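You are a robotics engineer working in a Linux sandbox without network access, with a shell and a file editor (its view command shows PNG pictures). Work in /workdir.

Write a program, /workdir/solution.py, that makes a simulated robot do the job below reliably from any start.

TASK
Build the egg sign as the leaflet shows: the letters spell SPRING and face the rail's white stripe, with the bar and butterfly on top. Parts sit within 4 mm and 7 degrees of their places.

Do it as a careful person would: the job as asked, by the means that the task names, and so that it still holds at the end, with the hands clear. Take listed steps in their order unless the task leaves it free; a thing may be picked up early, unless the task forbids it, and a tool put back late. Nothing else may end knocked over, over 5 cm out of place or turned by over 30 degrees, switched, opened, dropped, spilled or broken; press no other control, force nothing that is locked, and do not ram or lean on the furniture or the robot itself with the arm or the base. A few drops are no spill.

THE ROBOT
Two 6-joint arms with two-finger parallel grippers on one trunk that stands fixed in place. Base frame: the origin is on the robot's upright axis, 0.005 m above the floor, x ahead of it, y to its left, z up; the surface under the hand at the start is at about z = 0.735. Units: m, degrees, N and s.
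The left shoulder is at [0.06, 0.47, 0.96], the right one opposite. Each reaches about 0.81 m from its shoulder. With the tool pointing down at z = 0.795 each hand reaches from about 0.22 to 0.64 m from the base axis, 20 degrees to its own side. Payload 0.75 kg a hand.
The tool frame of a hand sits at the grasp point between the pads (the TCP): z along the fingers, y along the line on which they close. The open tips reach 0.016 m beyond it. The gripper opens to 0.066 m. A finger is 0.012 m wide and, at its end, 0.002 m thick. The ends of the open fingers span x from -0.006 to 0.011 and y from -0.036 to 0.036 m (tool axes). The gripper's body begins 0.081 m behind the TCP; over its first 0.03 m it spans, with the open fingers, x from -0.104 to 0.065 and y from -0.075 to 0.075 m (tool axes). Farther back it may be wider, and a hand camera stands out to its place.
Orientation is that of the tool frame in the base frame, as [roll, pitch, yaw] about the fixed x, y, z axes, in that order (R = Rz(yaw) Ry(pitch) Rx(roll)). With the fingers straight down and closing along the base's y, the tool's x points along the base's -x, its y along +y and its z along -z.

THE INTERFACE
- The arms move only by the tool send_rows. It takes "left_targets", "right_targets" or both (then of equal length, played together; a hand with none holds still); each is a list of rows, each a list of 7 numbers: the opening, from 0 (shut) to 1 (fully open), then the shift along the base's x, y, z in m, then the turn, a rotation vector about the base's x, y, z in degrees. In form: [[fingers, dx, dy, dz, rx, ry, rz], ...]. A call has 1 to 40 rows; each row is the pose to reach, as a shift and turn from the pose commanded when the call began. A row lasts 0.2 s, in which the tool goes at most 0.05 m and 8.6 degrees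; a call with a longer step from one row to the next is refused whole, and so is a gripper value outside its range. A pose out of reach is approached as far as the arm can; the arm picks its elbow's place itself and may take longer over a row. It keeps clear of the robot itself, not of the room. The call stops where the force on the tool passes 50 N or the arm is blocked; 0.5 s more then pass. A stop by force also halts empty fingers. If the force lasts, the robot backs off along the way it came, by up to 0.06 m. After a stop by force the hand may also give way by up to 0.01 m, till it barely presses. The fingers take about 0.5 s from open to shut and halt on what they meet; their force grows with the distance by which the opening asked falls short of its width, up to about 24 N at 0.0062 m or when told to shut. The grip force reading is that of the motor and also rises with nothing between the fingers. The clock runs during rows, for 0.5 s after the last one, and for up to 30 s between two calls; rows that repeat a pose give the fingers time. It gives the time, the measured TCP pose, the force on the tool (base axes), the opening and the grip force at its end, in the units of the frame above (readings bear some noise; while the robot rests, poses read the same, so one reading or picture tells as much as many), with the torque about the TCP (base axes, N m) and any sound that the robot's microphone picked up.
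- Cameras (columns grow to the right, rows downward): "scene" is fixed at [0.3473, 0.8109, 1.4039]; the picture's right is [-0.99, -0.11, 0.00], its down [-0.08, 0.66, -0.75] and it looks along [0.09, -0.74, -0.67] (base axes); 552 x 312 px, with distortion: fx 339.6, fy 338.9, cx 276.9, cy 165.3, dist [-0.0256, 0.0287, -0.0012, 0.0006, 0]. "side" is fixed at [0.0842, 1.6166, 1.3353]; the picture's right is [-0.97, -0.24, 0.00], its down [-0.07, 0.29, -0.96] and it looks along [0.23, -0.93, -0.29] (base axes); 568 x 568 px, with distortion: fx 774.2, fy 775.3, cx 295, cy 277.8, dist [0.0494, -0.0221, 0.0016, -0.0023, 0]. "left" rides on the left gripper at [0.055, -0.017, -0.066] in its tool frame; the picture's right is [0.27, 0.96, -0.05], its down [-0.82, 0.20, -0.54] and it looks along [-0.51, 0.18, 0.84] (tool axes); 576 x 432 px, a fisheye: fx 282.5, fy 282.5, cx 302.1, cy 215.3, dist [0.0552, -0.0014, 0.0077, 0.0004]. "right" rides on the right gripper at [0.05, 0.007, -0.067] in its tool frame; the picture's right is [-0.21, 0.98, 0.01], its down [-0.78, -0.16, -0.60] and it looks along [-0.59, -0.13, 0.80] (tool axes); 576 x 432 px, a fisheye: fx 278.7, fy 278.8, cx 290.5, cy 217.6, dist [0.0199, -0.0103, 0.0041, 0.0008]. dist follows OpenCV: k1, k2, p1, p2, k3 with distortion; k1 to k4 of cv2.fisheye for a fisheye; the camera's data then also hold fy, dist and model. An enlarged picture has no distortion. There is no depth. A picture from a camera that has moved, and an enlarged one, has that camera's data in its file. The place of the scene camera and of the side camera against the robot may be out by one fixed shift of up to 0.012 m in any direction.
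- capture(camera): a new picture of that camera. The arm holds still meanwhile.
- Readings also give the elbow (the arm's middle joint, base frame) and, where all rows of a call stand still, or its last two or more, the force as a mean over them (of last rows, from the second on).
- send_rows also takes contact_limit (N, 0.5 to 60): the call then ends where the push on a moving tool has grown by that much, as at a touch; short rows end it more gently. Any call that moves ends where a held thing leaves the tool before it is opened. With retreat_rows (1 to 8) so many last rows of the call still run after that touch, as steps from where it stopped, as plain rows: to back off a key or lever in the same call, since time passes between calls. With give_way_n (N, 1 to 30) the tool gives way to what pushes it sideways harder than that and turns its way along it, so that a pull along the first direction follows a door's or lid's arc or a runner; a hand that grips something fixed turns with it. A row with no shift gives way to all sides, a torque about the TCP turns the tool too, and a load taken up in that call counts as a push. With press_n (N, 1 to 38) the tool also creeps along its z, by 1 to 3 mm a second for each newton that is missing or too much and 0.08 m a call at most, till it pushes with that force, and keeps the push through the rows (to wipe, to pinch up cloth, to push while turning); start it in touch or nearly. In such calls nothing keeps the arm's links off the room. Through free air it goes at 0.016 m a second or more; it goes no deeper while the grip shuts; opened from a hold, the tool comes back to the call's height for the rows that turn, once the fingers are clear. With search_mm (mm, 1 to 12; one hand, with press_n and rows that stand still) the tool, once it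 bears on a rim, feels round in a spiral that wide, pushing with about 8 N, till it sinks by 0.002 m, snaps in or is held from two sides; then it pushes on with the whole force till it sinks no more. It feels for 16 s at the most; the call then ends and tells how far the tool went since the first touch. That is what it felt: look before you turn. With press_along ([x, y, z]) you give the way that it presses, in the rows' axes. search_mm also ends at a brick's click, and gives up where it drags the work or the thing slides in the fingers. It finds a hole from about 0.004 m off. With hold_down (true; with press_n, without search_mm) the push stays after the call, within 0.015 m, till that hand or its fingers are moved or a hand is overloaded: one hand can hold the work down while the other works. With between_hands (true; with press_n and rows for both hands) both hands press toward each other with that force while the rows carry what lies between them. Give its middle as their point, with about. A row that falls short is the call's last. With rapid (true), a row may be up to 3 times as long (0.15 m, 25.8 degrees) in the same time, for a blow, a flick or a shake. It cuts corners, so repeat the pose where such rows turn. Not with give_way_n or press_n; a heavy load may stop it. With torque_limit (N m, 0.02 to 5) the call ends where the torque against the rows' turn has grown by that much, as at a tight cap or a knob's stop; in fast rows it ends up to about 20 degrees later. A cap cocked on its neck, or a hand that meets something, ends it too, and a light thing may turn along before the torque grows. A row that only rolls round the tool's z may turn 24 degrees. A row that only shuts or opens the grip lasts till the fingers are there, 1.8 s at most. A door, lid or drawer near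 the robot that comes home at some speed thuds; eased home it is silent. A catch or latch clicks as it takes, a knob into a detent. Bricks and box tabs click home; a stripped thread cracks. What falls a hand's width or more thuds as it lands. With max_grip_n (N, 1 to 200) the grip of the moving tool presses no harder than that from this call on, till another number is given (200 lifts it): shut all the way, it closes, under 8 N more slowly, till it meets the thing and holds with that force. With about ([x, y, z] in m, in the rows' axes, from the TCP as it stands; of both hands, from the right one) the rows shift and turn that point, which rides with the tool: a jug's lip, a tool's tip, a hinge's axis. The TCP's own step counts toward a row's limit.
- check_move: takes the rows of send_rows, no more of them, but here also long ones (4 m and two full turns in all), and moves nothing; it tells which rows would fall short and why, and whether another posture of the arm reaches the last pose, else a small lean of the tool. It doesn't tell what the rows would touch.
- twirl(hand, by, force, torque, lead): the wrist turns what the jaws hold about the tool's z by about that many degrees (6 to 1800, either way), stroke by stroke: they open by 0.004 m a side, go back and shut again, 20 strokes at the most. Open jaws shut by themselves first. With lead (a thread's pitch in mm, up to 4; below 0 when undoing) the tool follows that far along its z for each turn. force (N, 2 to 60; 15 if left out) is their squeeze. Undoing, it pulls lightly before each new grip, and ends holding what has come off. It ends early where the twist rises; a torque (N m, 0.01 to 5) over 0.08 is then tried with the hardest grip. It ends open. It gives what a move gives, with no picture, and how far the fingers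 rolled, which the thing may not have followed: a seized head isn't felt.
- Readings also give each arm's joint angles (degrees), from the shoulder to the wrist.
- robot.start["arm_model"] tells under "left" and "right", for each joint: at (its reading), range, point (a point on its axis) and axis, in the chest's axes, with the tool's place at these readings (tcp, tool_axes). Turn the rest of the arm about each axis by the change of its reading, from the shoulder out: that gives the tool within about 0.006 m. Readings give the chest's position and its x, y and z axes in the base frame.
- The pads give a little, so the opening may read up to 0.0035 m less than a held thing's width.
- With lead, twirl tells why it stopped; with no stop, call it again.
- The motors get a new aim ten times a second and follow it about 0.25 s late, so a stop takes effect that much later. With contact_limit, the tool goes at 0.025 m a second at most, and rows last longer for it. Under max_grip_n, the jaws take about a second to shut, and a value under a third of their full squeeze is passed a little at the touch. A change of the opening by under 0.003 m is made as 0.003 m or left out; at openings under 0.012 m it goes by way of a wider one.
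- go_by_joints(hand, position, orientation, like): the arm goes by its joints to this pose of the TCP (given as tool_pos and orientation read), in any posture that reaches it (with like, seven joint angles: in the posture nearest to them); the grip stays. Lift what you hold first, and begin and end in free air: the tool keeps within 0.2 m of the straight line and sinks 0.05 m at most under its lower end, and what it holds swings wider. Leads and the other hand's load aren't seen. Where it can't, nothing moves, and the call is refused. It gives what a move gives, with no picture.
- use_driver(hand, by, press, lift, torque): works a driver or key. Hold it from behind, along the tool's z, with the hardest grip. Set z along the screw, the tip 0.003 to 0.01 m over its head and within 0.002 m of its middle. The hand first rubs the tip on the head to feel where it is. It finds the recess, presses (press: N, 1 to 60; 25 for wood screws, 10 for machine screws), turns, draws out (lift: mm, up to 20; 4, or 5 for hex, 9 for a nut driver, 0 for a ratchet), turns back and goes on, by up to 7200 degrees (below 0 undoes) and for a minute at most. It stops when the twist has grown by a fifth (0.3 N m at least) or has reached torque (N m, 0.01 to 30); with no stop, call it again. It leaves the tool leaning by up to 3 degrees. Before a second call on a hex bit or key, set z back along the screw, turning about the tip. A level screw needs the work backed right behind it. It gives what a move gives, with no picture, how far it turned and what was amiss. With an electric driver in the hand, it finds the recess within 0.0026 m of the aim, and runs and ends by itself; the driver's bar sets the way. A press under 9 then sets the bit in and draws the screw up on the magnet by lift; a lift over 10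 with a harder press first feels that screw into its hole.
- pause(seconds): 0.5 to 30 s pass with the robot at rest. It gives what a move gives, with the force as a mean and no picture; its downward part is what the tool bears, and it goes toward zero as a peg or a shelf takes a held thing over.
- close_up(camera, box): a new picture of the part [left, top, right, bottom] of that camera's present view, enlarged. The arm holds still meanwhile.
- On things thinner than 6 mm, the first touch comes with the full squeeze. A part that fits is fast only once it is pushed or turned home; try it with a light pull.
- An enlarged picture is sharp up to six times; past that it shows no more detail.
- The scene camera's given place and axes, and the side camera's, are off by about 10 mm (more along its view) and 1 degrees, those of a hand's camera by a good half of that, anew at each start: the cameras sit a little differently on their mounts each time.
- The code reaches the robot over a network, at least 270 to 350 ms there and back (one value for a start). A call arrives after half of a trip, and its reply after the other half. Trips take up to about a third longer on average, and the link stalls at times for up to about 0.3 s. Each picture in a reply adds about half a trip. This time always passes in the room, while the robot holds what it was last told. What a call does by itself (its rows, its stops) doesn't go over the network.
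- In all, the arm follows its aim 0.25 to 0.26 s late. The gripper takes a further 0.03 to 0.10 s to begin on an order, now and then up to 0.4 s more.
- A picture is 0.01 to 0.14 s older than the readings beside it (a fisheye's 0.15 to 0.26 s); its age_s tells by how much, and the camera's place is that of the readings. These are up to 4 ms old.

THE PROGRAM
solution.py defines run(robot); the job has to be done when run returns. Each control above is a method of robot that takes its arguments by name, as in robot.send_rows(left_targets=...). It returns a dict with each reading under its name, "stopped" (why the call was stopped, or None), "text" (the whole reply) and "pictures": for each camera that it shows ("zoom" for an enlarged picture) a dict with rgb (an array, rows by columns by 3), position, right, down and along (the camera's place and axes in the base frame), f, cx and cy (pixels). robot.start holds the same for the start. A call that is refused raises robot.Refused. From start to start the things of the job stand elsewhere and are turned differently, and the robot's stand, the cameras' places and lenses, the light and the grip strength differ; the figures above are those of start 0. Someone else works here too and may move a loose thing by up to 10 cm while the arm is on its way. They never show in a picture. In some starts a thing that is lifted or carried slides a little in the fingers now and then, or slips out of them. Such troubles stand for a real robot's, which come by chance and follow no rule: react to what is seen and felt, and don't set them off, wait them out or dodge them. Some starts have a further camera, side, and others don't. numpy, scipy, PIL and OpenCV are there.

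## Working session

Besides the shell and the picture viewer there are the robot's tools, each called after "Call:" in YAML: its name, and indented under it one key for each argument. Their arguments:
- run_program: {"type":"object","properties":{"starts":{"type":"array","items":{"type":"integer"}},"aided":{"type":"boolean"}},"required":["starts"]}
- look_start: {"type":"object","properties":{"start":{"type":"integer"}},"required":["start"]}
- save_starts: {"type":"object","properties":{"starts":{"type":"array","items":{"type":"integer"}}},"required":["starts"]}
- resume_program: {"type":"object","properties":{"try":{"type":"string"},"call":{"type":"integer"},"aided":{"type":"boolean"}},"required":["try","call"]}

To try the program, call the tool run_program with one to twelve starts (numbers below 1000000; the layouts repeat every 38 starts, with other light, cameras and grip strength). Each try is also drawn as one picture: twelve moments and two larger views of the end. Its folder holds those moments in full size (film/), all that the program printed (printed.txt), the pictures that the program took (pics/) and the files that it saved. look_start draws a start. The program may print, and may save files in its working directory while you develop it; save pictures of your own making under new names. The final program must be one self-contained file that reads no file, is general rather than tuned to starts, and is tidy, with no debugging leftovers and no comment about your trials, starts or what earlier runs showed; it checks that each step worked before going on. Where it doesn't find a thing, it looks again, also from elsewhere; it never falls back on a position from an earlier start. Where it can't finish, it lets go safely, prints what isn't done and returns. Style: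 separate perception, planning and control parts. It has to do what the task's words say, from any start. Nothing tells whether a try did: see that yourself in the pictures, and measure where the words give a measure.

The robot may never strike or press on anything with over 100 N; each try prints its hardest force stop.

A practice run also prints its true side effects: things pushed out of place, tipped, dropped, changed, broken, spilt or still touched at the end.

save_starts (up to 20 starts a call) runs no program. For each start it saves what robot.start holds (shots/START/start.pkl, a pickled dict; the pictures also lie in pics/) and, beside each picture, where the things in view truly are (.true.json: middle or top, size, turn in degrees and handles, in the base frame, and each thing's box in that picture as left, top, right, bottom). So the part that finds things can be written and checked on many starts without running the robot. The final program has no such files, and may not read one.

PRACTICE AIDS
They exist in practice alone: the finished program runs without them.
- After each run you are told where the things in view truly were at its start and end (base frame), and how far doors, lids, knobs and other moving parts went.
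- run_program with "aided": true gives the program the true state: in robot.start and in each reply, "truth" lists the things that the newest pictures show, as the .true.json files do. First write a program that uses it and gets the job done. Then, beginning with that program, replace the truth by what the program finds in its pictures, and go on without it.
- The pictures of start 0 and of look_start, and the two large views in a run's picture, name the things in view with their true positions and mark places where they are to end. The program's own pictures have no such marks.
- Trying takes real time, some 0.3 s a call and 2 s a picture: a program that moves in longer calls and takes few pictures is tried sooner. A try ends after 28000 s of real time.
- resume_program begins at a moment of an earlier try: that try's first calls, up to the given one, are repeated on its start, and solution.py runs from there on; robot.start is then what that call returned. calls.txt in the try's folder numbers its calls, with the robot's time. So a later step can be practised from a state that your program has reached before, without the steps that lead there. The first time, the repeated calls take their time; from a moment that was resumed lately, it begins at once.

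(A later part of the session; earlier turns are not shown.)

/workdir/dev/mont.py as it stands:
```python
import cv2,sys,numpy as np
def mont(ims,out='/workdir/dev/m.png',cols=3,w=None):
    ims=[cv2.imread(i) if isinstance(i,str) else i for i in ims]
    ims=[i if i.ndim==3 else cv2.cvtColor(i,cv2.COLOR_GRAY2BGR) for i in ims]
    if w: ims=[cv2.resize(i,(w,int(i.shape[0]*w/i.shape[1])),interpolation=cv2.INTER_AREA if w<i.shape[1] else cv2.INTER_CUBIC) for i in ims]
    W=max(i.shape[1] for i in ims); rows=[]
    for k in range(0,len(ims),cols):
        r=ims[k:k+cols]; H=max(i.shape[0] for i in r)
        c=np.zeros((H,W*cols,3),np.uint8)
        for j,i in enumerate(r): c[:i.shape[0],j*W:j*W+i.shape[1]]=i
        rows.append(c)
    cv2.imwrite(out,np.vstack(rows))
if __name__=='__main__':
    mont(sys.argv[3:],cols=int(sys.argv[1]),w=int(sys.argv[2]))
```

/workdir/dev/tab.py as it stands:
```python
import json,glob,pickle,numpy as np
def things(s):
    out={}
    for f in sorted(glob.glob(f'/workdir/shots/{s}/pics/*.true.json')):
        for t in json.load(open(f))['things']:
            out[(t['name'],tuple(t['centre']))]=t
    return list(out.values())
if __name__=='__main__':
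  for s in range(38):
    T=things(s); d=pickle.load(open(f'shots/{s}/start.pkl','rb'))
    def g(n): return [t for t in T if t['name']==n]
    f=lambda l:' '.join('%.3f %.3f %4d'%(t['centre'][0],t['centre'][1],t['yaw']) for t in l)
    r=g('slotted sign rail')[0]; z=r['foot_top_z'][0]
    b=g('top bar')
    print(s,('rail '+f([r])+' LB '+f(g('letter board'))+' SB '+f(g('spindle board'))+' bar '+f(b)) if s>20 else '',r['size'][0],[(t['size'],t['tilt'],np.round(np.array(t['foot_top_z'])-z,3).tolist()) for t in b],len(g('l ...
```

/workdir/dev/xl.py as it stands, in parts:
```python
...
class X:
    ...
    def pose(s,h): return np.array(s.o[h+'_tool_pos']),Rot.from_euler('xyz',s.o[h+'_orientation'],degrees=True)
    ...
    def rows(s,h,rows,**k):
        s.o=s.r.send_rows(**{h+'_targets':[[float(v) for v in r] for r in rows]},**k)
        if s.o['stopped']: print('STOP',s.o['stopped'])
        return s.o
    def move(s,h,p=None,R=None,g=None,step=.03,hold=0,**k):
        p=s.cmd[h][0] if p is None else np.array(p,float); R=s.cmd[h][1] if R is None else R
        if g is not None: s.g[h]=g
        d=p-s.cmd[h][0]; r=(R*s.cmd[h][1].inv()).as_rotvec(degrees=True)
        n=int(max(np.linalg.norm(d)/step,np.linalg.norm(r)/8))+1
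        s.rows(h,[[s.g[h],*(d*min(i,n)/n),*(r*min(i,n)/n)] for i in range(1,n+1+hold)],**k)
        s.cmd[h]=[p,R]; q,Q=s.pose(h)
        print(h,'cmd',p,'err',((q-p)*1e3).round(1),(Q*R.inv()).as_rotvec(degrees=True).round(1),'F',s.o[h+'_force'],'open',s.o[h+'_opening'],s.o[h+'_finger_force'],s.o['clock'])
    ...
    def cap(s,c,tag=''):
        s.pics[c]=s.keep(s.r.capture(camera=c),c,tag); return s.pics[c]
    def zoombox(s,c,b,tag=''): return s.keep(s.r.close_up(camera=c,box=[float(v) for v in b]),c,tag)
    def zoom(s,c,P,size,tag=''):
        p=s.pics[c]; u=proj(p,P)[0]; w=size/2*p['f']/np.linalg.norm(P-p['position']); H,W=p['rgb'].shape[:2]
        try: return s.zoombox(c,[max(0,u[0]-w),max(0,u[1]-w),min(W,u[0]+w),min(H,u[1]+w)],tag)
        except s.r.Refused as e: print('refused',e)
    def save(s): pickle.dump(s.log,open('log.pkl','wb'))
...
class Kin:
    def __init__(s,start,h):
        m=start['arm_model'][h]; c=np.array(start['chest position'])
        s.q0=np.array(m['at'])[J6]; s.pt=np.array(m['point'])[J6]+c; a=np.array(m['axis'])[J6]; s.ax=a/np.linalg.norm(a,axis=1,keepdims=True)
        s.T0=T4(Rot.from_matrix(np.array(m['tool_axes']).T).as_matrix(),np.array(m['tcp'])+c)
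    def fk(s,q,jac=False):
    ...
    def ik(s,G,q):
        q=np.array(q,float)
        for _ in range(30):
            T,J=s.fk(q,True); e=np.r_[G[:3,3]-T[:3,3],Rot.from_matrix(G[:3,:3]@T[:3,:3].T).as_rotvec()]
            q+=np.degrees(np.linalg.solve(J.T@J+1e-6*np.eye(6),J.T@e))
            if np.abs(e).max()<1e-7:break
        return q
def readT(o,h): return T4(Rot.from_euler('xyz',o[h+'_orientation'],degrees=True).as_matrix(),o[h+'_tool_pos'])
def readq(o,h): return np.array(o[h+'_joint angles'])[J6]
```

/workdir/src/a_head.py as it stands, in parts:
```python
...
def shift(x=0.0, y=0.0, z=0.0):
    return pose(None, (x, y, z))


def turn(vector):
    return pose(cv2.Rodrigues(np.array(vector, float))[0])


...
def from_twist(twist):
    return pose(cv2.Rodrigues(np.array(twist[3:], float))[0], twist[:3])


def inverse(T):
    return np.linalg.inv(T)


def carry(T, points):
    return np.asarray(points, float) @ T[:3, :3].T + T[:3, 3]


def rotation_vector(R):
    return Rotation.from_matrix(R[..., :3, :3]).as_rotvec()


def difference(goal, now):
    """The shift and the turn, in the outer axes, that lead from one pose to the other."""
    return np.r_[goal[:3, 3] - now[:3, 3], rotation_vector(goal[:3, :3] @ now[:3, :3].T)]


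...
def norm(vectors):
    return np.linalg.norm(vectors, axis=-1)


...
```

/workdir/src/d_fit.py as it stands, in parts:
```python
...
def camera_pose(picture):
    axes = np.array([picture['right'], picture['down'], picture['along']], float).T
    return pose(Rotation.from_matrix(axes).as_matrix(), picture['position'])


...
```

View /workdir/dev/m.png

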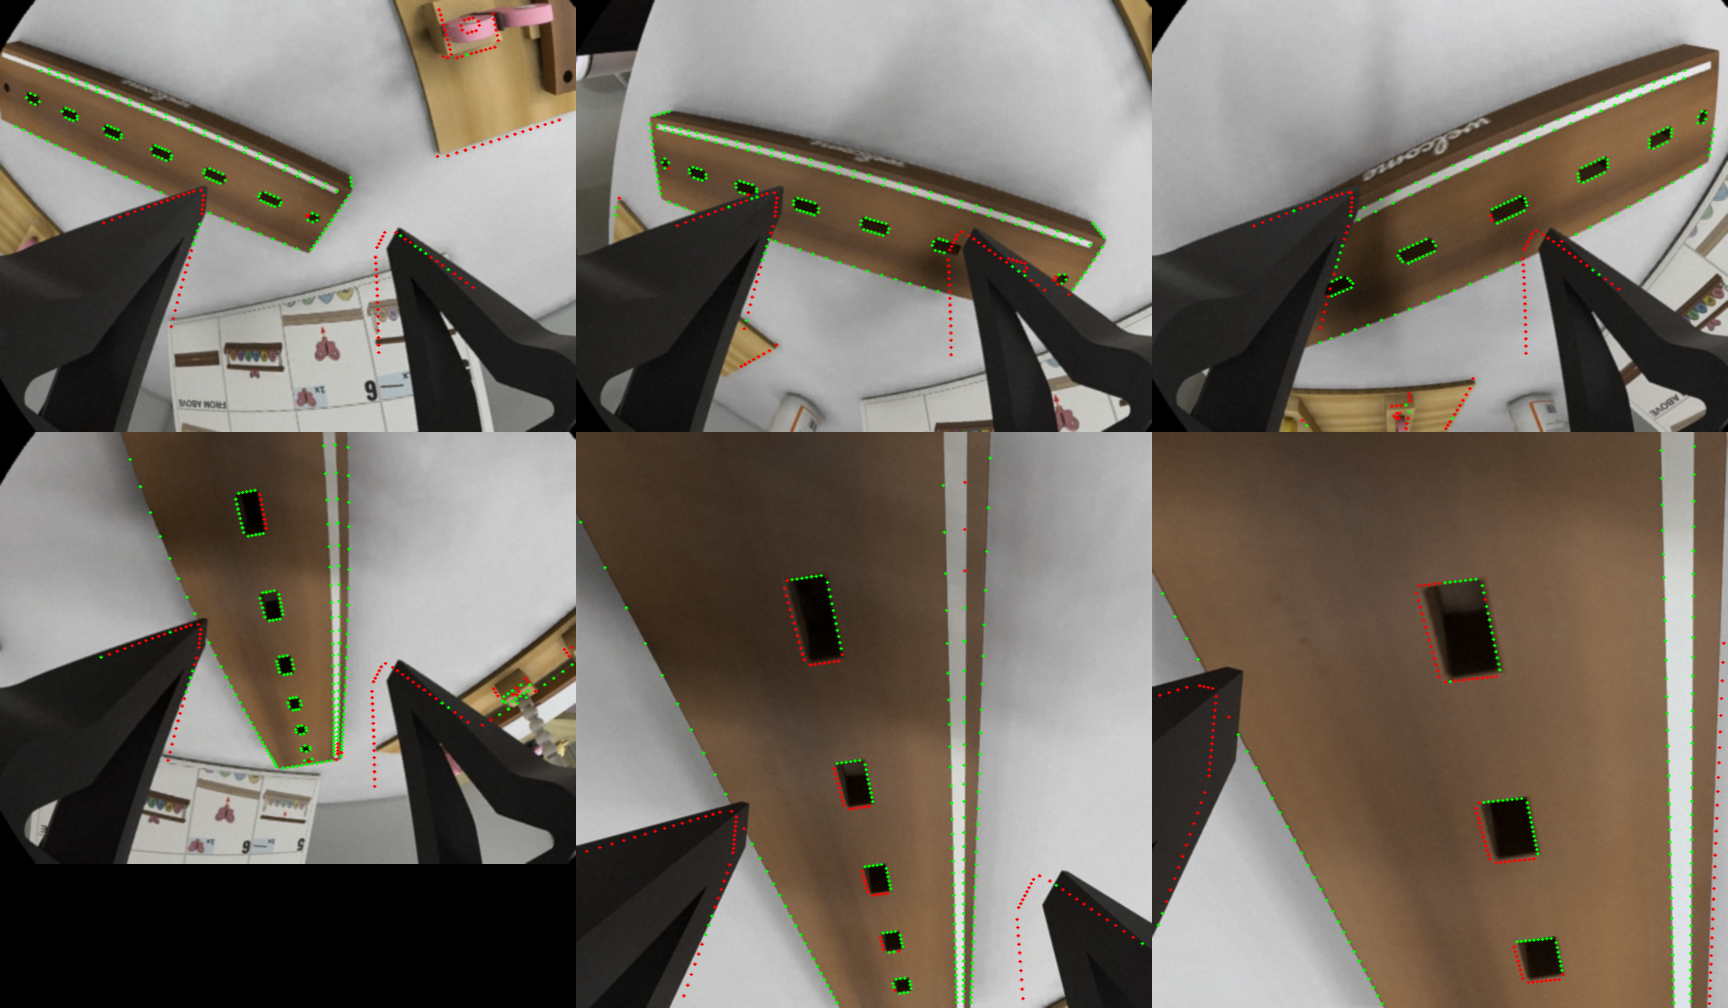

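```bash
cd /workdir/dev; sed -i 's/^SLOT_SIZE = .*/SLOT_SIZE = (17.2, 8.2)/' ../src/b_shapes.py; python3 t1.py >/dev/null; cat > t2.py <<'E'
from dv import *
from xl import readT,readq,Kin
from scipy.optimize import least_squares
res=pickle.load(open('res8.pkl','rb')); st=pickle.load(open('../shots/0/start.pkl','rb')); K=Kin(st,'left')
D=[(l['tag'],K.ik(readT(l['read'],'left'),readq(l['read'],'left')),C,inverse(readT(l['read'],'left'))@camera_pose(l['pic'])) for l,C,ag in res if l['tag']!='z' and ag[0]>.9]
M=np.array([np.r_[d[3][:3,3]/MM,rotation_vector(inverse(D[0][3])@d[3])/DEG] for d in D]); print('mount',M.mean(0),M.std(0))
M0=D[0][3].copy(); M0[:3,3]=M.mean(0)[:3]*MM
def grav(q):
    # moments of unit masses at the elbow, wrist and hand about each joint
    T,J=K.fk(q,True); out=[]
    for back,side in((.2,0),(.1,0),(.1,-.1)):
        r=T[:3,:3]@[side,0,-back]; out.append(-(J[:3].T+np.cross(J[3:].T,r))[:,2])
    return np.array(out)
G=[grav(d[1]) for d in D]
def model(x,i,mode):
    q=D[i][1]+x[:6]; g=G[i]
    if mode>=1: q=q+np.r_[0,x[16]*g[0,1]/.5,x[17]*g[0,2]/.3,x[18]*g[1,3]/.1,x[19]*g[1,4]/.1,0]
    if mode>=2: q=q+x[20:26]*(D[i][1]-[40,30,70,0,80,40])/60
    T=K.fk(q)@M0@from_twist(np.r_[x[6:9]*MM,x[9:12]*DEG])
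    c=shift(.473,.08,.75); return c@from_twist(np.r_[x[12:15]*MM,0,0,x[15]*DEG])@inverse(c)@T
sig=np.r_[[5]*6,[5]*3,[.5]*3,[.4]*4,[3]*4,[2]*6]
R=[i for i,d in enumerate(D) if d[0]=='rand']
def err(x,i,mode):
    d=difference(D[i][2]@inverse(M0)@shift(z=.06),model(x,i,mode)@inverse(M0)@shift(z=.06)); return np.r_[d[:3]/MM,d[3:]/DEG]
for mode in(0,1,2):
    r=least_squares(lambda x:np.r_[np.concatenate([err(x,i,mode)*[1,1,1,3,3,3] for i in R]),x/sig],np.zeros(26),loss='soft_l1')
    print(mode,r.x.round(2),'\n rms',np.std([err(r.x,i,mode) for i in R],0))
for j in range(6):
    I=[i for i,d in enumerate(D) if d[0]==f'j{j}']; E=np.array([err(r.x,i,2) for i in I]); print(j,np.array([D[i][1][j] for i in I]).round(1)); print((E.T).round(1)[[0,1,2,5]].tolist())
E
python3 t2.py
```

```text
mount [ 55.3479 -15.756  -65.7358   0.0577   0.032   -0.0251] [0.2876 0.2708 0.2463 0.0762 0.1181 0.0915]
0 [ 1.59  0.75 -1.17 -5.59  1.59  7.38 -3.52 -3.01  6.1  -1.03 -0.14 -0.14  0.79 -0.93  0.01  0.29  0.    0.    0.    0.    0.    0.    0.    0.    0.    0.  ] 
 rms [0.5783 0.9519 0.8967 0.2557 0.1499 0.1714]
1 [ 1.59  2.12 -1.44 -5.66  1.44  7.3  -3.45 -1.86  4.   -1.02 -0.13 -0.13  0.26 -0.3  -0.01  0.35 -0.97  0.07 -0.99 -0.1   0.    0.    0.    0.    0.    0.  ] 
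 rms [0.5604 0.8786 0.8049 0.1627 0.1823 0.1659]
2 [ 1.6   1.14 -3.17 -5.65  1.32  7.23 -3.16 -0.65  1.37 -1.07 -0.15 -0.14  0.05 -0.09  0.    0.44  0.38  1.74 -0.61 -0.5  -0.74 -0.06  1.14  0.3   0.56  0.06] 
 rms [0.4604 0.5123 0.7721 0.153  0.1515 0.1471]
0 [42.2 42.1 40.9 41.  42.2]
[[0.4, 0.4, 0.5, 0.4, 0.4], [0.0, 0.2, -0.3, -0.3, -0.1], [-0.1, 0.1, 1.3, 0.7, -0.1], [0.1, 0.1, 0.1, 0.1, 0.2]]
1 [36.4 38.1 38.  38.  36.8 36.  36.1 36.9 38. ]
[[0.6, 0.5, 0.6, 0.2, 0.1, 0.2, 0.3, 0.3, 0.4], [-0.4, -0.1, -0.1, -0.1, -0.2, -0.1, 0.1, -0.2, 0.0], [0.9, 0.7, 1.0, 0.8, 0.4, 0.3, 0.5, 0.1, 0.3], [0.1, 0.1, 0.1, 0.1, 0.2, 0.2, 0.1, 0.3, 0.2]]
2 [73.5 75.1 73.3 72.1 70.6 71.6 72.9]
[[0.4, 0.2, 1.2, 0.6, 0.0, -0.5, 0.2], [-0.1, -0.0, -0.9, -0.2, -0.1, 0.3, -0.2], [0.9, 1.1, 0.7, 0.3, 0.3, 0.2, 0.3], [0.1, 0.2, 0.2, 0.1, 0.2, 0.2, 0.2]]
3 [10.6 14.3 12.1  9.6  6.8  9.2 11.5 14. ]
[[0.7, 0.1, 0.4, 0.4, 0.1, 0.4, 0.4, 0.3], [-0.6, -0.3, -0.4, -0.1, -0.3, -0.2, -0.3, -0.4], [1.0, 0.6, 0.4, 0.9, 1.8, 0.6, 0.3, 0.1], [0.2, 0.2, 0.2, 0.1, 0.1, 0.2, 0.2, 0.1]]
4 [73.6 72.1 70.4 71.6 73.5]
[[0.4, 0.1, 0.1, -0.3, -0.6], [0.0, 0.1, -0.0, 0.6, 0.6], [0.2, 0.1, 0.1, 0.9, 0.8], [0.2, 0.1, 0.1, 0.1, 0.1]]
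5 [69.  66.8 63.9 66.  68.3 70.8]
[[0.3, 0.5, 0.5, 0.3, 0.5, 0.5], [-0.2, -0.2, -0.1, -0.1, -0.1, -0.2], [0.4, 0.9, 0.9, 0.6, 0.6, 0.5], [0.2, 0.1, 0.2, 0.2, 0.1, 0.1]]
```

```bash
cd /workdir; cat > src/c_control.py <<'E'

# ====================================================================== control

def about_y(angle):
    c, s, o = np.cos(angle), np.sin(angle), np.zeros_like(angle)
    return np.stack([c, o, s, o, o + 1, o, -s, o, c], -1).reshape(*np.shape(angle), 3, 3)


def about_z(angle):
    c, s, o = np.cos(angle), np.sin(angle), np.zeros_like(angle)
    return np.stack([c, -s, o, s, c, o, o, o, o + 1], -1).reshape(*np.shape(angle), 3, 3)


def poses(rotations, positions):
    result = np.zeros(np.broadcast_shapes(rotations.shape[:-2], np.shape(positions)[:-1]) + (4, 4))
    result[..., :3, :3], result[..., :3, 3], result[..., 3, 3] = rotations, positions, 1
    return result


class Kinematics:
    """An arm with a ball wrist. Its angles: swing, shoulder, elbow, forearm roll, wrist bend, tool roll.
    All methods take whole arrays of angles or poses."""

    def __init__(self, model, chest):
        used = [0, 1, 3, 4, 5, 6]
        points = carry(chest, np.array(model['point'])[used])
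        tool = chest @ pose(Rotation.from_matrix(np.transpose(model['tool_axes'])).as_matrix(), model['tcp'])
        self.shoulder = points[1]
        self.upper, self.fore = norm(points[2] - points[1]), norm(points[4] - points[2])
        self.hand = norm(tool[:3, 3] - points[4])
        angles = self.solve(tool)[0]
        signs = np.sign((self.axes(angles) * (np.array(model['axis'])[used] @ chest[:3, :3].T)).sum(1))
        travel = (np.array(model['range'])[used] - np.array(model['at'])[used, None]) * DEG
        self.low, self.high = np.sort(angles[:, None] + signs[:, None] * travel, axis=1).T
        self.low[4] = 8 * DEG

    def axes(self, q):
        swing = about_z(q[0])
        forearm = swing @ about_y(q[1] + q[2]) @ about_z(q[3])
        return np.array([Z, swing[:, 1], swing[:, 1], forearm[:, 2], forearm[:, 1], (forearm @ about_y(q[4]))[:, 2]])

    def links(self, q):
        """The elbow's place, the wrist's place and the tool's pose."""
        swing = about_z(q[..., 0])
        forearm = swing @ about_y(q[..., 1] + q[..., 2])
        elbow = self.shoulder + self.upper * (swing @ about_y(q[..., 1]))[..., 2]
        wrist = elbow + self.fore * forearm[..., 2]
        tool = forearm @ about_z(q[..., 3]) @ about_y(q[..., 4]) @ about_z(q[..., 5])
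        return elbow, wrist, poses(tool, wrist + self.hand * tool[..., 2])

    def tool(self, q):
        return self.links(q)[2]

    def wrist_offset(self, tool):
        return tool[..., :3, 3] - self.hand * tool[..., :3, 2] - self.shoulder

    def solve(self, tool):
        """The angles, and by how much the arm could still stretch."""
        wrist = self.wrist_offset(tool)
        span = norm(wrist)
        elbow = np.arccos(np.clip((span ** 2 - self.upper ** 2 - self.fore ** 2) / (2 * self.upper * self.fore), -1, 1))
        shoulder = (np.arctan2(norm(wrist[..., :2]), wrist[..., 2])
                    - np.arctan2(self.fore * np.sin(elbow), self.upper + self.fore * np.cos(elbow)))
        swing = np.arctan2(wrist[..., 1], wrist[..., 0])
        rest = np.swapaxes(about_z(swing) @ about_y(shoulder + elbow), -1, -2) @ tool[..., :3, :3]
        angles = [swing, shoulder, elbow, np.arctan2(rest[..., 1, 2], rest[..., 0, 2]),
                  np.arccos(np.clip(rest[..., 2, 2], -1, 1)), np.arctan2(rest[..., 2, 1], -rest[..., 2, 0])]
        return np.stack(angles, -1), self.upper + self.fore - span


def tool_down(heading, lean=0.0, roll=0.0):
    """The camera looks toward the heading; with a lean the fingers point that way too."""
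    return turn(Z * heading) @ turn(X * roll) @ turn(Y * (np.pi - lean))

E
cat > solution.py <<'E'
import sys; sys.path.insert(0,'/workdir/dev')
from dv import *
import xl
def run(robot):
    x=xl.X(robot); st=robot.start; TR={}
    for t in st['truth']: TR.setdefault(t['name'],[]).append(t)
    K={h:Kinematics(st['arm_model'][h],pose(np.transpose(st['chest axes']),st['chest position'])) for h in('left','right')}
    cq={h:K[h].solve(xl.readT(st,h))[0] for h in K}; rec=[]
    def go(h,q,g=1,hold=0,tag=''):
        n=int(np.abs(q-cq[h]).sum()/(6.5*DEG)+np.abs(q-cq[h])[:3].max()/(12*DEG))+1; Q=np.linspace(cq[h],q,n+1)[1:]; Q=np.r_[Q,[q]*hold] if hold else Q
        for i in range(0,len(Q),22):
            T0=K[h].tool(cq[h]); rows=[np.r_[g,difference(T,T0)*[1,1,1,1/DEG,1/DEG,1/DEG]] for T in K[h].tool(Q[i:i+22])]
            r0=K[h].solve(xl.readT(x.o,h))[0]; t=time.time(); o=x.rows(h,rows); cq[h]=Q[i:i+22][-1]
            rec.append((tag,h,cq[h],r0,K[h].solve(xl.readT(o,h))[0],time.time()-t,len(rows),o[h+'_force']))
            ex=[a for a in o['text'].split('\n') if not a.startswith(('clock','left_','right_','chest')) and 'joints allow' not in a]
            if ex: print(ex)
    def ok(h,T):
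        q,sp=K[h].solve(T); return q if sp>.02 and (q>K[h].low+.1).all() and (q<K[h].high-.08).all() else None
    rng=np.random.default_rng(1); park=lambda h:go(h,ok(h,shift(.3,.5 if h=='left' else -.5,1.1)@tool_down(0)))
    park('left');park('right')
    for h,sg in(('right',-1),('left',1)):
        for px,py,pz,yaw in((.36,.32,1.1,0),(.33,.12,1.08,-25),(.48,.35,1.08,-80),(.45,.25,1.05,70)):
            q=ok(h,shift(px,py*sg,pz)@tool_down(yaw*sg*DEG,5*DEG))
            if q is None: print('no',h,px,py);continue
            go(h,q); t=time.time(); x.cap(h,'survey'); tc=time.time()-t
        E=TR.get('letter egg',[]); targets=E+TR['slotted sign rail']*3 if h=='right' else TR.get('beaded spindle',[])*2+TR.get('wooden butterfly',[])*3+TR.get('top bar',[])*2+TR['slotted sign rail']*2
        for t in targets:
            c=np.array(t['centre'])
            for k in range(2000):
                T=tool_down(rng.uniform(-np.pi,np.pi),rng.uniform(-20,30)*DEG,rng.uniform(-15,15)*DEG); T[:3,3]=c-T[:3,:3]@[-.35,0,.93]*rng.uniform(.09,.2+k*1e-4)
                q=ok(h,T)
                if q is not None and T[2,3]>(.93 if h=='left' or 'rail' in t['name'] else .88) and T[0,3]>.27 and abs(T[1,3])<.42 and T[0,3]<.58: break
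            else: continue
            up=lambda q:q-np.array([0,14,0,0,0,0])*DEG
            go(h,up(cq[h]));go(h,up(q));go(h,q,g=rng.choice([1,.6,.3]),hold=3); x.cap(h,'near'); x.zoom(h,c,.17 if t['name'][0] in 'bts' else .1,'z')
        go(h,up(cq[h]));park(h)
    print('capture time',tc)
    h='right'; q=ok(h,shift(.45,-.15,.93)@tool_down(.3,.25)); go(h,q)
    for i in range(14): go(h,q,tag='still1')
    for i in range(6): go(h,q,hold=6,tag='still7')
    for i in range(3): x.o=robot.pause(seconds=2); print(x.o['right_tool_pos'])
    x.zoombox(h,[0,0,576,432],'full')
    pickle.dump(rec,open('rec.pkl','wb')); x.save()
E
```

```text
(no output)
```

Call:
run_program:
  starts: [1,3,10,26,33]
  aided: true

```text
start 1: the program ran to its end; ended at 406 s after 176 calls; force stops 0; side effects: none; picture: runs/009_start1/film.png
truly, at the start (base frame, m): slotted sign rail middle [0.486, -0.044, 0.753], turned 152.0 degrees; top bar middle [0.452, 0.276, 0.763], turned -6.0 degrees; wooden butterfly middle [0.526, 0.192, 0.79], turned 84.0 degrees; beaded spindle middle [0.331, 0.213, 0.817], turned -117.0 degrees; beaded spindle middle [0.423, 0.203, 0.817], turned -132.0 degrees; letter egg middle [0.356, -0.258, 0.786], turned -88.0 degrees; letter egg middle [0.359, -0.334, 0.786], turned -88.0 degrees; letter egg middle [0.362, -0.41, 0.786], turned -88.0 degrees; letter egg middle [0.48, -0.253, 0.786], turned -88.0 degrees; letter egg middle [0.485, -0.406, 0.786], turned -88.0 degrees; letter egg middle [0.483, -0.329, 0.786], turned -88.0 degrees; letter board middle [0.431, -0.331, 0.752], turned -88.0 degrees; spindle board middle [0.447, 0.237, 0.755], turned -96.0 degrees
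truly, at the end (base frame, m): slotted sign rail middle [0.486, -0.044, 0.753], turned 152.0 degrees; top bar middle [0.452, 0.276, 0.763], turned -6.0 degrees; wooden butterfly middle [0.526, 0.192, 0.79], turned 84.0 degrees; beaded spindle middle [0.331, 0.213, 0.817], turned -117.0 degrees; beaded spindle middle [0.423, 0.203, 0.817], turned -132.0 degrees; letter egg middle [0.356, -0.258, 0.786], turned -88.0 degrees; letter egg middle [0.359, -0.334, 0.786], turned -88.0 degrees; letter egg middle [0.362, -0.41, 0.786], turned -88.0 degrees; letter egg middle [0.48, -0.253, 0.786], turned -88.0 degrees; letter egg middle [0.485, -0.406, 0.786], turned -88.0 degrees; letter egg middle [0.483, -0.329, 0.786], turned -88.0 degrees; letter board middle [0.431, -0.331, 0.752], turned -88.0 degrees; egg sign leaflet middle [0.812, 0.055, 0.872], turned -91.0 degrees; spindle board middle [0.447, 0.237, 0.755], turned -96.0 degrees
capture time 0.9037728309631348
[0.4475, -0.1542, 0.93]
[0.4475, -0.1542, 0.93]
[0.4475, -0.1542, 0.93]

start 3: the program ran to its end; ended at 396 s after 174 calls; force stops 0; side effects: none; picture: runs/009_start3/film.png
truly, at the start (base frame, m): slotted sign rail middle [0.418, 0.047, 0.747], turned -71.0 degrees; top bar middle [0.432, 0.51, 0.746], turned -21.0 degrees; wooden butterfly middle [0.507, 0.305, 0.784], turned 91.0 degrees; beaded spindle middle [0.312, 0.301, 0.81], turned 162.0 degrees; beaded spindle middle [0.404, 0.303, 0.81], turned -51.0 degrees; letter egg middle [0.456, -0.228, 0.78], turned 89.0 degrees; letter egg middle [0.331, -0.377, 0.78], turned 89.0 degrees; letter egg middle [0.455, -0.303, 0.78], turned -91.0 degrees; letter egg middle [0.332, -0.302, 0.78], turned 89.0 degrees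; letter egg middle [0.333, -0.226, 0.78], turned -91.0 degrees; letter egg middle [0.454, -0.379, 0.78], turned 89.0 degrees; letter board middle [0.404, -0.303, 0.746], turned -91.0 degrees; spindle board middle [0.424, 0.339, 0.749], turned -89.0 degrees
truly, at the end (base frame, m): slotted sign rail middle [0.418, 0.047, 0.747], turned -71.0 degrees; top bar middle [0.432, 0.51, 0.746], turned -21.0 degrees; wooden butterfly middle [0.507, 0.305, 0.784], turned 91.0 degrees; beaded spindle middle [0.312, 0.301, 0.81], turned 162.0 degrees; beaded spindle middle [0.404, 0.303, 0.81], turned -51.0 degrees; letter egg middle [0.456, -0.228, 0.78], turned 89.0 degrees; letter egg middle [0.331, -0.377, 0.78], turned 89.0 degrees; letter egg middle [0.455, -0.303, 0.78], turned -91.0 degrees; letter egg middle [0.332, -0.302, 0.78], turned 89.0 degrees; letter egg middle [0.333, -0.226, 0.78], turned -91.0 degrees; letter egg middle [0.454, -0.379, 0.78], turned 89.0 degrees; letter board middle [0.404, -0.303, 0.746], turned -91.0 degrees; spray bottle middle [0.544, 0.649, 0.868], turned -14.0 degrees; egg sign leaflet middle [0.789, 0.044, 0.866], turned -99.0 degrees; spindle board middle [0.424, 0.339, 0.749], turned -89.0 degrees
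capture time 0.9250779151916504
[0.4491, -0.1537, 0.9286]
[0.4491, -0.1537, 0.9286]
[0.4491, -0.1537, 0.9286]

start 10: the program ran to its end; ended at 359 s after 168 calls; force stops 0; side effects: none; picture: runs/009_start10/film.png
truly, at the start (base frame, m): slotted sign rail middle [0.527, -0.054, 0.761], turned -172.0 degrees; top bar middle [0.501, 0.26, 0.77], turned 174.0 degrees; wooden butterfly middle [0.628, 0.183, 0.795], turned 87.0 degrees; beaded spindle middle [0.453, 0.192, 0.819], turned 99.0 degrees; beaded spindle middle [0.536, 0.187, 0.819], turned -33.0 degrees; letter egg middle [0.331, -0.408, 0.791], turned 72.0 degrees; letter egg middle [0.35, -0.342, 0.791], turned 74.0 degrees; letter egg middle [0.438, -0.438, 0.791], turned -106.0 degrees; letter egg middle [0.369, -0.276, 0.791], turned -106.0 degrees; letter egg middle [0.457, -0.372, 0.791], turned 74.0 degrees; letter egg middle [0.476, -0.306, 0.791], turned -108.0 degrees; letter board middle [0.412, -0.36, 0.761], turned -106.0 degrees; spindle board middle [0.556, 0.219, 0.764], turned -93.0 degrees; spray bottle middle [0.677, -0.378, 0.884], turned -16.0 degrees
truly, at the end (base frame, m): slotted sign rail middle [0.527, -0.054, 0.761], turned -172.0 degrees; top bar middle [0.501, 0.26, 0.77], turned 174.0 degrees; wooden butterfly middle [0.628, 0.183, 0.795], turned 87.0 degrees; beaded spindle middle [0.453, 0.192, 0.819], turned 99.0 degrees; beaded spindle middle [0.536, 0.187, 0.819], turned -33.0 degrees; letter egg middle [0.331, -0.408, 0.791], turned 72.0 degrees; letter egg middle [0.35, -0.342, 0.791], turned 74.0 degrees; letter egg middle [0.438, -0.438, 0.791], turned -106.0 degrees; letter egg middle [0.369, -0.276, 0.791], turned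 -106.0 degrees; letter egg middle [0.457, -0.372, 0.791], turned 74.0 degrees; letter egg middle [0.476, -0.306, 0.791], turned -108.0 degrees; letter board middle [0.412, -0.36, 0.761], turned -106.0 degrees; spray bottle middle [0.677, -0.378, 0.884], turned -16.0 degrees; spindle board middle [0.556, 0.219, 0.764], turned -93.0 degrees; egg sign leaflet middle [0.869, 0.0, 0.882], turned -106.0 degrees
capture time 1.4385910034179688
[0.4495, -0.1544, 0.9281]
[0.4495, -0.1544, 0.9281]
[0.4495, -0.1543, 0.9281]

start 26: the program ran to its end; ended at 353 s after 168 calls; force stops 0; side effects: none; picture: runs/009_start26/film.png
truly, at the start (base frame, m): slotted sign rail middle [0.448, -0.123, 0.755], turned -157.0 degrees; top bar middle [0.488, 0.191, 0.764], turned -180.0 degrees; wooden butterfly middle [0.557, 0.104, 0.789], turned 80.0 degrees; beaded spindle middle [0.379, 0.122, 0.813], turned 2.0 degrees; beaded spindle middle [0.463, 0.114, 0.813], turned 118.0 degrees; letter egg middle [0.331, -0.353, 0.786], turned -119.0 degrees; letter egg middle [0.297, -0.414, 0.786], turned 61.0 degrees; letter egg middle [0.396, -0.469, 0.786], turned 61.0 degrees; letter egg middle [0.464, -0.347, 0.786], turned 61.0 degrees; letter egg middle [0.365, -0.292, 0.786], turned 61.0 degrees; letter egg middle [0.43, -0.408, 0.786], turned -119.0 degrees; letter board middle [0.388, -0.385, 0.754], turned -119.0 degrees; spindle board middle [0.485, 0.145, 0.757], turned -96.0 degrees; spray bottle middle [0.644, -0.614, 0.877], turned -105.0 degrees
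truly, at the end (base frame, m): slotted sign rail middle [0.448, -0.123, 0.755], turned -157.0 degrees; top bar middle [0.488, 0.191, 0.764], turned -180.0 degrees; wooden butterfly middle [0.557, 0.104, 0.789], turned 80.0 degrees; beaded spindle middle [0.379, 0.122, 0.813], turned 2.0 degrees; beaded spindle middle [0.463, 0.114, 0.813], turned 118.0 degrees; letter egg middle [0.331, -0.353, 0.786], turned -119.0 degrees; letter egg middle [0.297, -0.414, 0.786], turned 61.0 degrees; letter egg middle [0.396, -0.469, 0.786], turned 61.0 degrees; letter egg middle [0.464, -0.347, 0.786], turned 61.0 degrees; letter egg middle [0.365, -0.292, 0.786], turned 61.0 degrees; letter egg middle [0.43, -0.408, 0.786], turned -119.0 degrees; letter board middle [0.388, -0.385, 0.754], turned -119.0 degrees; spindle board middle [0.485, 0.145, 0.757], turned -96.0 degrees; egg sign leaflet middle [0.793, -0.122, 0.875], turned -91.0 degrees
capture time 1.1993634700775146
[0.4486, -0.1537, 0.927]
[0.4487, -0.1537, 0.927]
[0.4487, -0.1537, 0.927]

start 33: the program ran to its end; ended at 371 s after 170 calls; force stops 0; side effects: none; picture: runs/009_start33/film.png
truly, at the start (base frame, m): slotted sign rail middle [0.473, 0.112, 0.747], turned 76.0 degrees; top bar middle [0.668, 0.433, 0.749], turned -98.0 degrees; wooden butterfly middle [0.614, 0.384, 0.786], turned -91.0 degrees; beaded spindle middle [0.41, 0.379, 0.814], turned -129.0 degrees; beaded spindle middle [0.507, 0.381, 0.814], turned -51.0 degrees; letter egg middle [0.651, -0.263, 0.782], turned -72.0 degrees; letter egg middle [0.479, -0.152, 0.782], turned 108.0 degrees; letter egg middle [0.504, -0.228, 0.782], turned 108.0 degrees; letter egg middle [0.626, -0.187, 0.782],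 turned -72.0 degrees; letter egg middle [0.528, -0.303, 0.782], turned -72.0 degrees; letter egg middle [0.601, -0.112, 0.782], turned -72.0 degrees; letter board middle [0.575, -0.204, 0.747], turned -72.0 degrees; spindle board middle [0.527, 0.42, 0.75], turned -88.0 degrees
truly, at the end (base frame, m): slotted sign rail middle [0.473, 0.112, 0.747], turned 76.0 degrees; top bar middle [0.668, 0.433, 0.749], turned -98.0 degrees; wooden butterfly middle [0.614, 0.384, 0.786], turned -91.0 degrees; beaded spindle middle [0.41, 0.379, 0.814], turned -129.0 degrees; beaded spindle middle [0.507, 0.381, 0.814], turned -51.0 degrees; letter egg middle [0.651, -0.263, 0.782], turned -72.0 degrees; letter egg middle [0.479, -0.152, 0.782], turned 108.0 degrees; letter egg middle [0.504, -0.228, 0.782], turned 108.0 degrees; letter egg middle [0.626, -0.187, 0.782], turned -72.0 degrees; letter egg middle [0.528, -0.303, 0.782], turned -72.0 degrees; letter egg middle [0.601, -0.112, 0.782], turned -72.0 degrees; letter board middle [0.575, -0.204, 0.747], turned -72.0 degrees; spray bottle middle [0.485, 0.628, 0.868], turned 171.0 degrees; spindle board middle [0.527, 0.42, 0.75], turned -88.0 degrees
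capture time 1.0506176948547363
[0.4447, -0.1557, 0.9296]
[0.4447, -0.1557, 0.9296]
[0.4447, -0.1557, 0.9296]
```

```bash
cd /workdir/dev; cat > t3.py <<'E'
from dv import *
for s in (1,3,10,26,33):
    rec=pickle.load(open(f'../runs/009_start{s}/rec.pkl','rb')); st=pickle.load(open(f'../shots/{s}/start.pkl','rb'))
    S=np.array([(r[4]-r[2])/DEG for r in rec if r[0].startswith('still')])
    if s==1: print(S.T.round(2)); print('time',np.polyfit([r[6] for r in rec],[r[5] for r in rec],1))
    print(s,'still std',S.std(0).round(2))
    for h in('left','right'):
        K=Kinematics(st['arm_model'][h],pose(None,st['chest position'])); out=[]
        for j in range(6):
            R=[r for r in rec if r[1]==h and abs(r[4][j]-r[3][j])>2.5*DEG]
            A=[];y=[]
            for r in R:
                e,w,T=K.links(r[4]);ax=K.axes(r[4])[j];com=w+.08*T[:3,2]-.01*T[:3,0];o=[K.shoulder,K.shoulder,e,w,w,w][j]
                g=-np.cross(ax,com-o)[2]/[1,.5,.3,.08,.08,1][j]
                A.append([1,g,-np.sign(r[4][j]-r[3][j])]);y.append((r[4][j]-r[2][j])/DEG)
            A=np.array(A);x=np.linalg.solve(A.T@A+np.eye(3)*.02,A.T@y);out.append('%5.2f %5.2f %4.2f ±%.2f'%(*x,np.std(A@x-y)))
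        print('  ',h[0],' |'.join(out))
E
python3 t3.py
```

```text
[[-0.43 -0.43 -0.43 -0.43 -0.43 -0.43 -0.43 -0.43 -0.43 -0.43 -0.43 -0.43 -0.43 -0.43 -0.43 -0.43 -0.42 -0.42 -0.42 -0.42]
 [-0.82 -0.82 -0.82 -0.82 -0.82 -0.82 -0.82 -0.82 -0.82 -0.82 -0.82 -0.82 -0.82 -0.82 -0.82 -0.82 -0.88 -0.88 -0.88 -0.88]
 [ 1.26  1.26  1.26  1.26  1.26  1.26  1.26  1.26  1.26  1.26  1.26  1.26  1.26  1.26  1.26  1.26  1.36  1.36  1.36  1.36]
 [ 0.74  0.74  0.74  0.74  0.74  0.74  0.74  0.74  0.74  0.74  0.74  0.74  0.74  0.74  0.74  0.74  0.69  0.69  0.69  0.69]
 [-0.4  -0.4  -0.4  -0.4  -0.4  -0.4  -0.4  -0.4  -0.4  -0.4  -0.4  -0.4  -0.4  -0.4  -0.4  -0.4  -0.54 -0.54 -0.54 -0.54]
 [-1.05 -1.05 -1.05 -1.05 -1.05 -1.05 -1.05 -1.05 -1.05 -1.05 -1.05 -1.05 -1.05 -1.05 -1.05 -1.05 -1.   -1.   -1.   -1.  ]]
time [0.084 0.432]
1 still std [0.01 0.02 0.04 0.02 0.05 0.02]
   l  0.36  0.00 0.29 ±0.44 |-1.69  2.83 0.76 ±0.95 |-6.57  4.70 -0.29 ±1.30 |-0.78 -2.03 0.19 ±1.01 | 1.56  0.03 -0.49 ±1.00 | 0.22  1.56 0.12 ±0.78
   r -0.22  0.00 -0.04 ±0.38 |-3.39  5.09 0.92 ±0.57 |-4.22  3.11 0.11 ±1.60 | 0.77 -0.97 -0.31 ±0.64 | 1.02 -0.66 -0.15 ±1.01 |-0.45  1.69 -0.07 ±0.80
3 still std [0.   0.   0.   0.   0.01 0.  ]
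   l  0.17  0.00 -0.00 ±0.37 |-2.79  4.39 0.92 ±0.89 |-2.71  1.37 0.60 ±1.35 |-0.13 -3.46 0.78 ±0.69 | 1.45  0.41 0.07 ±1.24 | 0.09  0.40 0.23 ±0.64
   r -0.16  0.00 0.13 ±0.33 |-3.17  5.01 0.87 ±0.71 | 4.41 -5.22 0.33 ±1.46 | 0.64 -2.43 0.11 ±0.96 |-0.58  7.47 -0.03 ±1.16 |-0.39  1.84 0.19 ±0.79
10 still std [0. 0. 0. 0. 0. 0.]
   l  0.21  0.00 0.05 ±0.26 |-0.52  1.74 0.83 ±0.67 |-8.40  6.48 0.23 ±0.98 |-0.70 -4.16 0.31 ±0.77 | 2.21 -2.95 -0.16 ±0.96 | 0.15  0.77 0.08 ±0.47
   r -0.14  0.00 0.37 ±0.43 |-1.12  2.11 0.77 ±0.37 | 2.18 -2.59 0.71 ±0.57 | 0.78 -4.98 0.38 ±0.63 | 0.17  2.98 0.13 ±0.66 |-0.46  1.14 0.22 ±0.71
26 still std [0.   0.01 0.01 0.   0.01 0.  ]
   l  0.26  0.00 0.03 ±0.39 |-1.27  2.34 0.91 ±0.69 |-1.89 -0.08 0.27 ±1.09 |-0.75 -3.93 0.25 ±0.78 | 1.20  2.41 -0.23 ±1.40 | 0.20  1.25 0.12 ±0.71
   r -0.16  0.00 0.16 ±0.45 |-0.92  2.07 0.74 ±0.40 | 1.93 -2.37 0.68 ±0.53 | 0.55 -3.35 0.17 ±1.03 | 0.01  3.38 0.09 ±0.75 |-0.39  2.11 0.21 ±1.02
33 still std [0.   0.01 0.01 0.   0.   0.  ]
   l  0.08  0.00 0.12 ±0.35 |-0.37  0.94 0.72 ±0.43 |-2.38  2.23 0.64 ±0.58 |-0.40 -1.75 0.19 ±0.68 | 0.74 -1.20 0.14 ±0.78 | 0.16  1.01 0.12 ±0.51
   r -0.39  0.00 0.14 ±0.28 |-1.58  2.16 1.04 ±0.58 |-2.44  1.68 0.49 ±1.12 | 1.39 -2.39 0.10 ±0.71 | 0.60  0.20 -0.33 ±0.76 |-0.74  0.40 0.27 ±0.56
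```

```bash
cd /workdir; cat > solution.py <<'E'
import sys; sys.path.insert(0,'/workdir/dev')
from dv import *
import xl
def run(robot):
    x=xl.X(robot); st=robot.start; h='right'
    K=Kinematics(st['arm_model'][h],pose(np.transpose(st['chest axes']),st['chest position']))
    c=[K.solve(xl.readT(st,h))[0]]; rec=[]
    def go(q,n=1,hold=0,tag='',smooth=False):
        f=np.minimum(np.arange(1,n+hold+1)/n,1)
        if smooth: f=(1-np.cos(f*np.pi))/2
        T0=K.tool(c[0]); rows=[np.r_[1,difference(T,T0)*[1,1,1,1/DEG,1/DEG,1/DEG]] for T in K.tool(c[0]+f[:,None]*(q-c[0]))]
        o=x.rows(h,rows); c[0]=q; rec.append((tag,q,K.solve(xl.readT(o,h))[0],xl.readq(o,h),o[h+'_force']))
    x.move('left',[.3,.45,1.08])
    q=K.solve(shift(.45,-.15,.93)@tool_down(.3,.25))[0]; go(q,15,smooth=True); I=np.eye(6)*DEG
    for j in(0,1,2):
        go(c[0]+I[j]*2.5,8)
        for i in range(24): go(c[0]+I[j]*.06,tag=f'tiny{j}')
        for i in range(12): go(c[0]+I[j]*.3,6,3,tag=f'slow{j}')
        for i in range(12): go(c[0]-I[j]*.3,6,3,tag=f'back{j}')
    rng=np.random.default_rng(0)
    for i in range(40): go(q+rng.uniform(-1,1,6)*[8,4,8,15,10,30]*DEG,14,tag='smooth',smooth=True)
    pickle.dump(rec,open('rec.pkl','wb'))
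E
```

```text
(no output)
```

Call:
run_program:
  starts: [1]
  aided: true

```text
start 1: the program ran to its end; ended at 434 s after 189 calls; force stops 0; side effects: none; picture: runs/010_start1/film.png
truly, at the start (base frame, m): slotted sign rail middle [0.486, -0.044, 0.753], turned 152.0 degrees; top bar middle [0.452, 0.276, 0.763], turned -6.0 degrees; wooden butterfly middle [0.526, 0.192, 0.79], turned 84.0 degrees; beaded spindle middle [0.331, 0.213, 0.817], turned -117.0 degrees; beaded spindle middle [0.423, 0.203, 0.817], turned -132.0 degrees; letter egg middle [0.356, -0.258, 0.786], turned -88.0 degrees; letter egg middle [0.359, -0.334, 0.786], turned -88.0 degrees; letter egg middle [0.362, -0.41, 0.786], turned -88.0 degrees; letter egg middle [0.48, -0.253, 0.786], turned -88.0 degrees; letter egg middle [0.485, -0.406, 0.786], turned -88.0 degrees; letter egg middle [0.483, -0.329, 0.786], turned -88.0 degrees; letter board middle [0.431, -0.331, 0.752], turned -88.0 degrees; spindle board middle [0.447, 0.237, 0.755], turned -96.0 degrees
truly, at the end (base frame, m): slotted sign rail middle [0.486, -0.044, 0.753], turned 152.0 degrees; top bar middle [0.452, 0.276, 0.763], turned -6.0 degrees; wooden butterfly middle [0.526, 0.192, 0.79], turned 84.0 degrees; beaded spindle middle [0.331, 0.213, 0.817], turned -117.0 degrees; beaded spindle middle [0.423, 0.203, 0.817], turned -132.0 degrees; letter egg middle [0.356, -0.258, 0.786], turned -88.0 degrees; letter egg middle [0.359, -0.334, 0.786], turned -88.0 degrees; letter egg middle [0.362, -0.41, 0.786], turned -88.0 degrees; letter egg middle [0.48, -0.253, 0.786], turned -88.0 degrees; letter egg middle [0.485, -0.406, 0.786], turned -88.0 degrees; letter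 egg middle [0.483, -0.329, 0.786], turned -88.0 degrees; letter board middle [0.431, -0.331, 0.752], turned -88.0 degrees; egg sign leaflet middle [0.812, 0.055, 0.872], turned -91.0 degrees; spindle board middle [0.447, 0.237, 0.755], turned -96.0 degrees
left cmd [0.3  0.45 1.08] err [ 0.5 -1.7  6.4] [-1.2  0.   0.2] F [1.7, -0.8, 1.2] open 0.066 0.0 3.5
```

```bash
cd /workdir/dev; cat > t4.py <<'E'
from dv import *
rec=pickle.load(open(sorted(glob.glob('../runs/*/rec.pkl'))[-1],'rb'))
f=lambda v:' '.join('%.2f'%a for a in v)
for j in range(3):
    for t in('tiny','slow','back'):
        R=[r for r in rec if r[0]==f'{t}{j}']; E=np.array([(r[2]-r[1])/DEG for r in R]); Q=np.array([r[2]/DEG for r in R])
        print(t,j,'moves' if t=='tiny' else 'err',f(np.diff(Q[:,j]) if t=='tiny' else E[:,j]),'| mean',f(E.mean(0)),'std',f(E.std(0)))
I=[i for i,r in enumerate(rec) if r[0]=='smooth']
for j in range(6):
    d=np.array([(rec[i][2][j]-rec[i-1][2][j])/DEG for i in I]); e=np.array([(rec[i][2][j]-rec[i][1][j])/DEG for i in I]); m=abs(d)>.5
    A=np.c_[d*0+1,-np.sign(d),d][m]; x=np.linalg.lstsq(A,e[m])[0]; print(j,x,np.std(A@x-e[m]).round(2))
print('read vs joints',np.std([np.abs(r[2]/DEG-rec[0][2]/DEG)-np.abs(r[3]-rec[0][3]) for r in rec],0))
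E
python3 t4.py
```

```text
tiny 0 moves 0.03 0.08 0.11 0.14 0.00 0.13 0.03 -0.02 0.18 0.13 0.00 0.00 0.19 0.01 0.00 0.07 0.06 0.00 0.22 0.00 0.07 0.04 0.01 | mean -0.47 -0.45 0.84 0.51 -0.30 -0.41 std 0.07 0.02 0.04 0.05 0.25 0.11
slow 0 err -0.36 -0.41 -0.46 -0.46 -0.49 -0.53 -0.50 -0.33 -0.47 -0.45 -0.44 -0.45 | mean -0.45 -0.44 0.83 0.45 -0.32 -0.25 std 0.05 0.03 0.06 0.07 0.12 0.05
back 0 err -0.15 0.15 0.33 0.29 0.18 0.33 0.24 0.30 0.15 0.27 0.19 0.21 | mean 0.21 -0.44 0.98 0.45 -0.38 -0.51 std 0.12 0.03 0.07 0.10 0.16 0.07
tiny 1 moves 0.00 0.18 0.13 0.00 0.09 0.31 0.13 0.00 0.00 -0.01 0.00 0.45 0.02 0.10 0.00 0.00 0.04 0.07 0.01 0.00 0.00 0.00 0.13 | mean 0.10 -0.79 1.10 0.45 -0.60 -0.41 std 0.03 0.17 0.07 0.06 0.19 0.07
slow 1 err -0.77 -0.81 -0.80 -0.71 -0.64 -0.77 -1.02 -1.02 -0.80 -0.62 -0.70 -0.79 | mean 0.09 -0.79 1.00 0.49 -0.54 -0.43 std 0.01 0.12 0.10 0.08 0.19 0.08
back 1 err -0.47 -0.17 0.13 0.49 0.55 0.75 0.65 0.78 0.77 0.91 0.74 0.70 | mean 0.08 0.48 0.83 0.41 -0.42 -0.37 std 0.02 0.41 0.06 0.06 0.10 0.06
tiny 2 moves 0.09 0.00 0.01 0.06 0.05 0.00 0.30 0.00 0.11 0.00 0.03 0.06 0.20 0.00 0.00 0.00 0.00 0.23 0.13 0.04 -0.01 0.00 0.01 | mean 0.09 0.56 0.35 0.49 -0.43 -0.37 std 0.01 0.03 0.08 0.04 0.12 0.03
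slow 2 err 0.35 0.28 0.47 0.26 0.46 0.34 0.27 0.43 0.26 0.45 0.42 0.40 | mean 0.08 0.51 0.36 0.40 -0.49 -0.38 std 0.01 0.04 0.08 0.09 0.14 0.06
back 2 err 0.80 0.65 0.59 0.80 0.69 0.58 0.71 0.34 0.54 0.78 0.77 0.85 | mean 0.05 0.45 0.68 0.41 -0.21 -0.46 std 0.02 0.02 0.14 0.09 0.23 0.07
0 [0.007 0.344 0.002] 0.2
1 [ 0.39   0.631 -0.038] 0.19
2 [ 0.169  0.242 -0.001] 0.27
3 [ 0.406  0.095 -0.007] 0.58
4 [-0.059 -0.058 -0.017] 0.24
5 [-0.336  0.192  0.005] 0.45
read vs joints [0.031 0.058 0.111 0.049 0.107 0.057]
```

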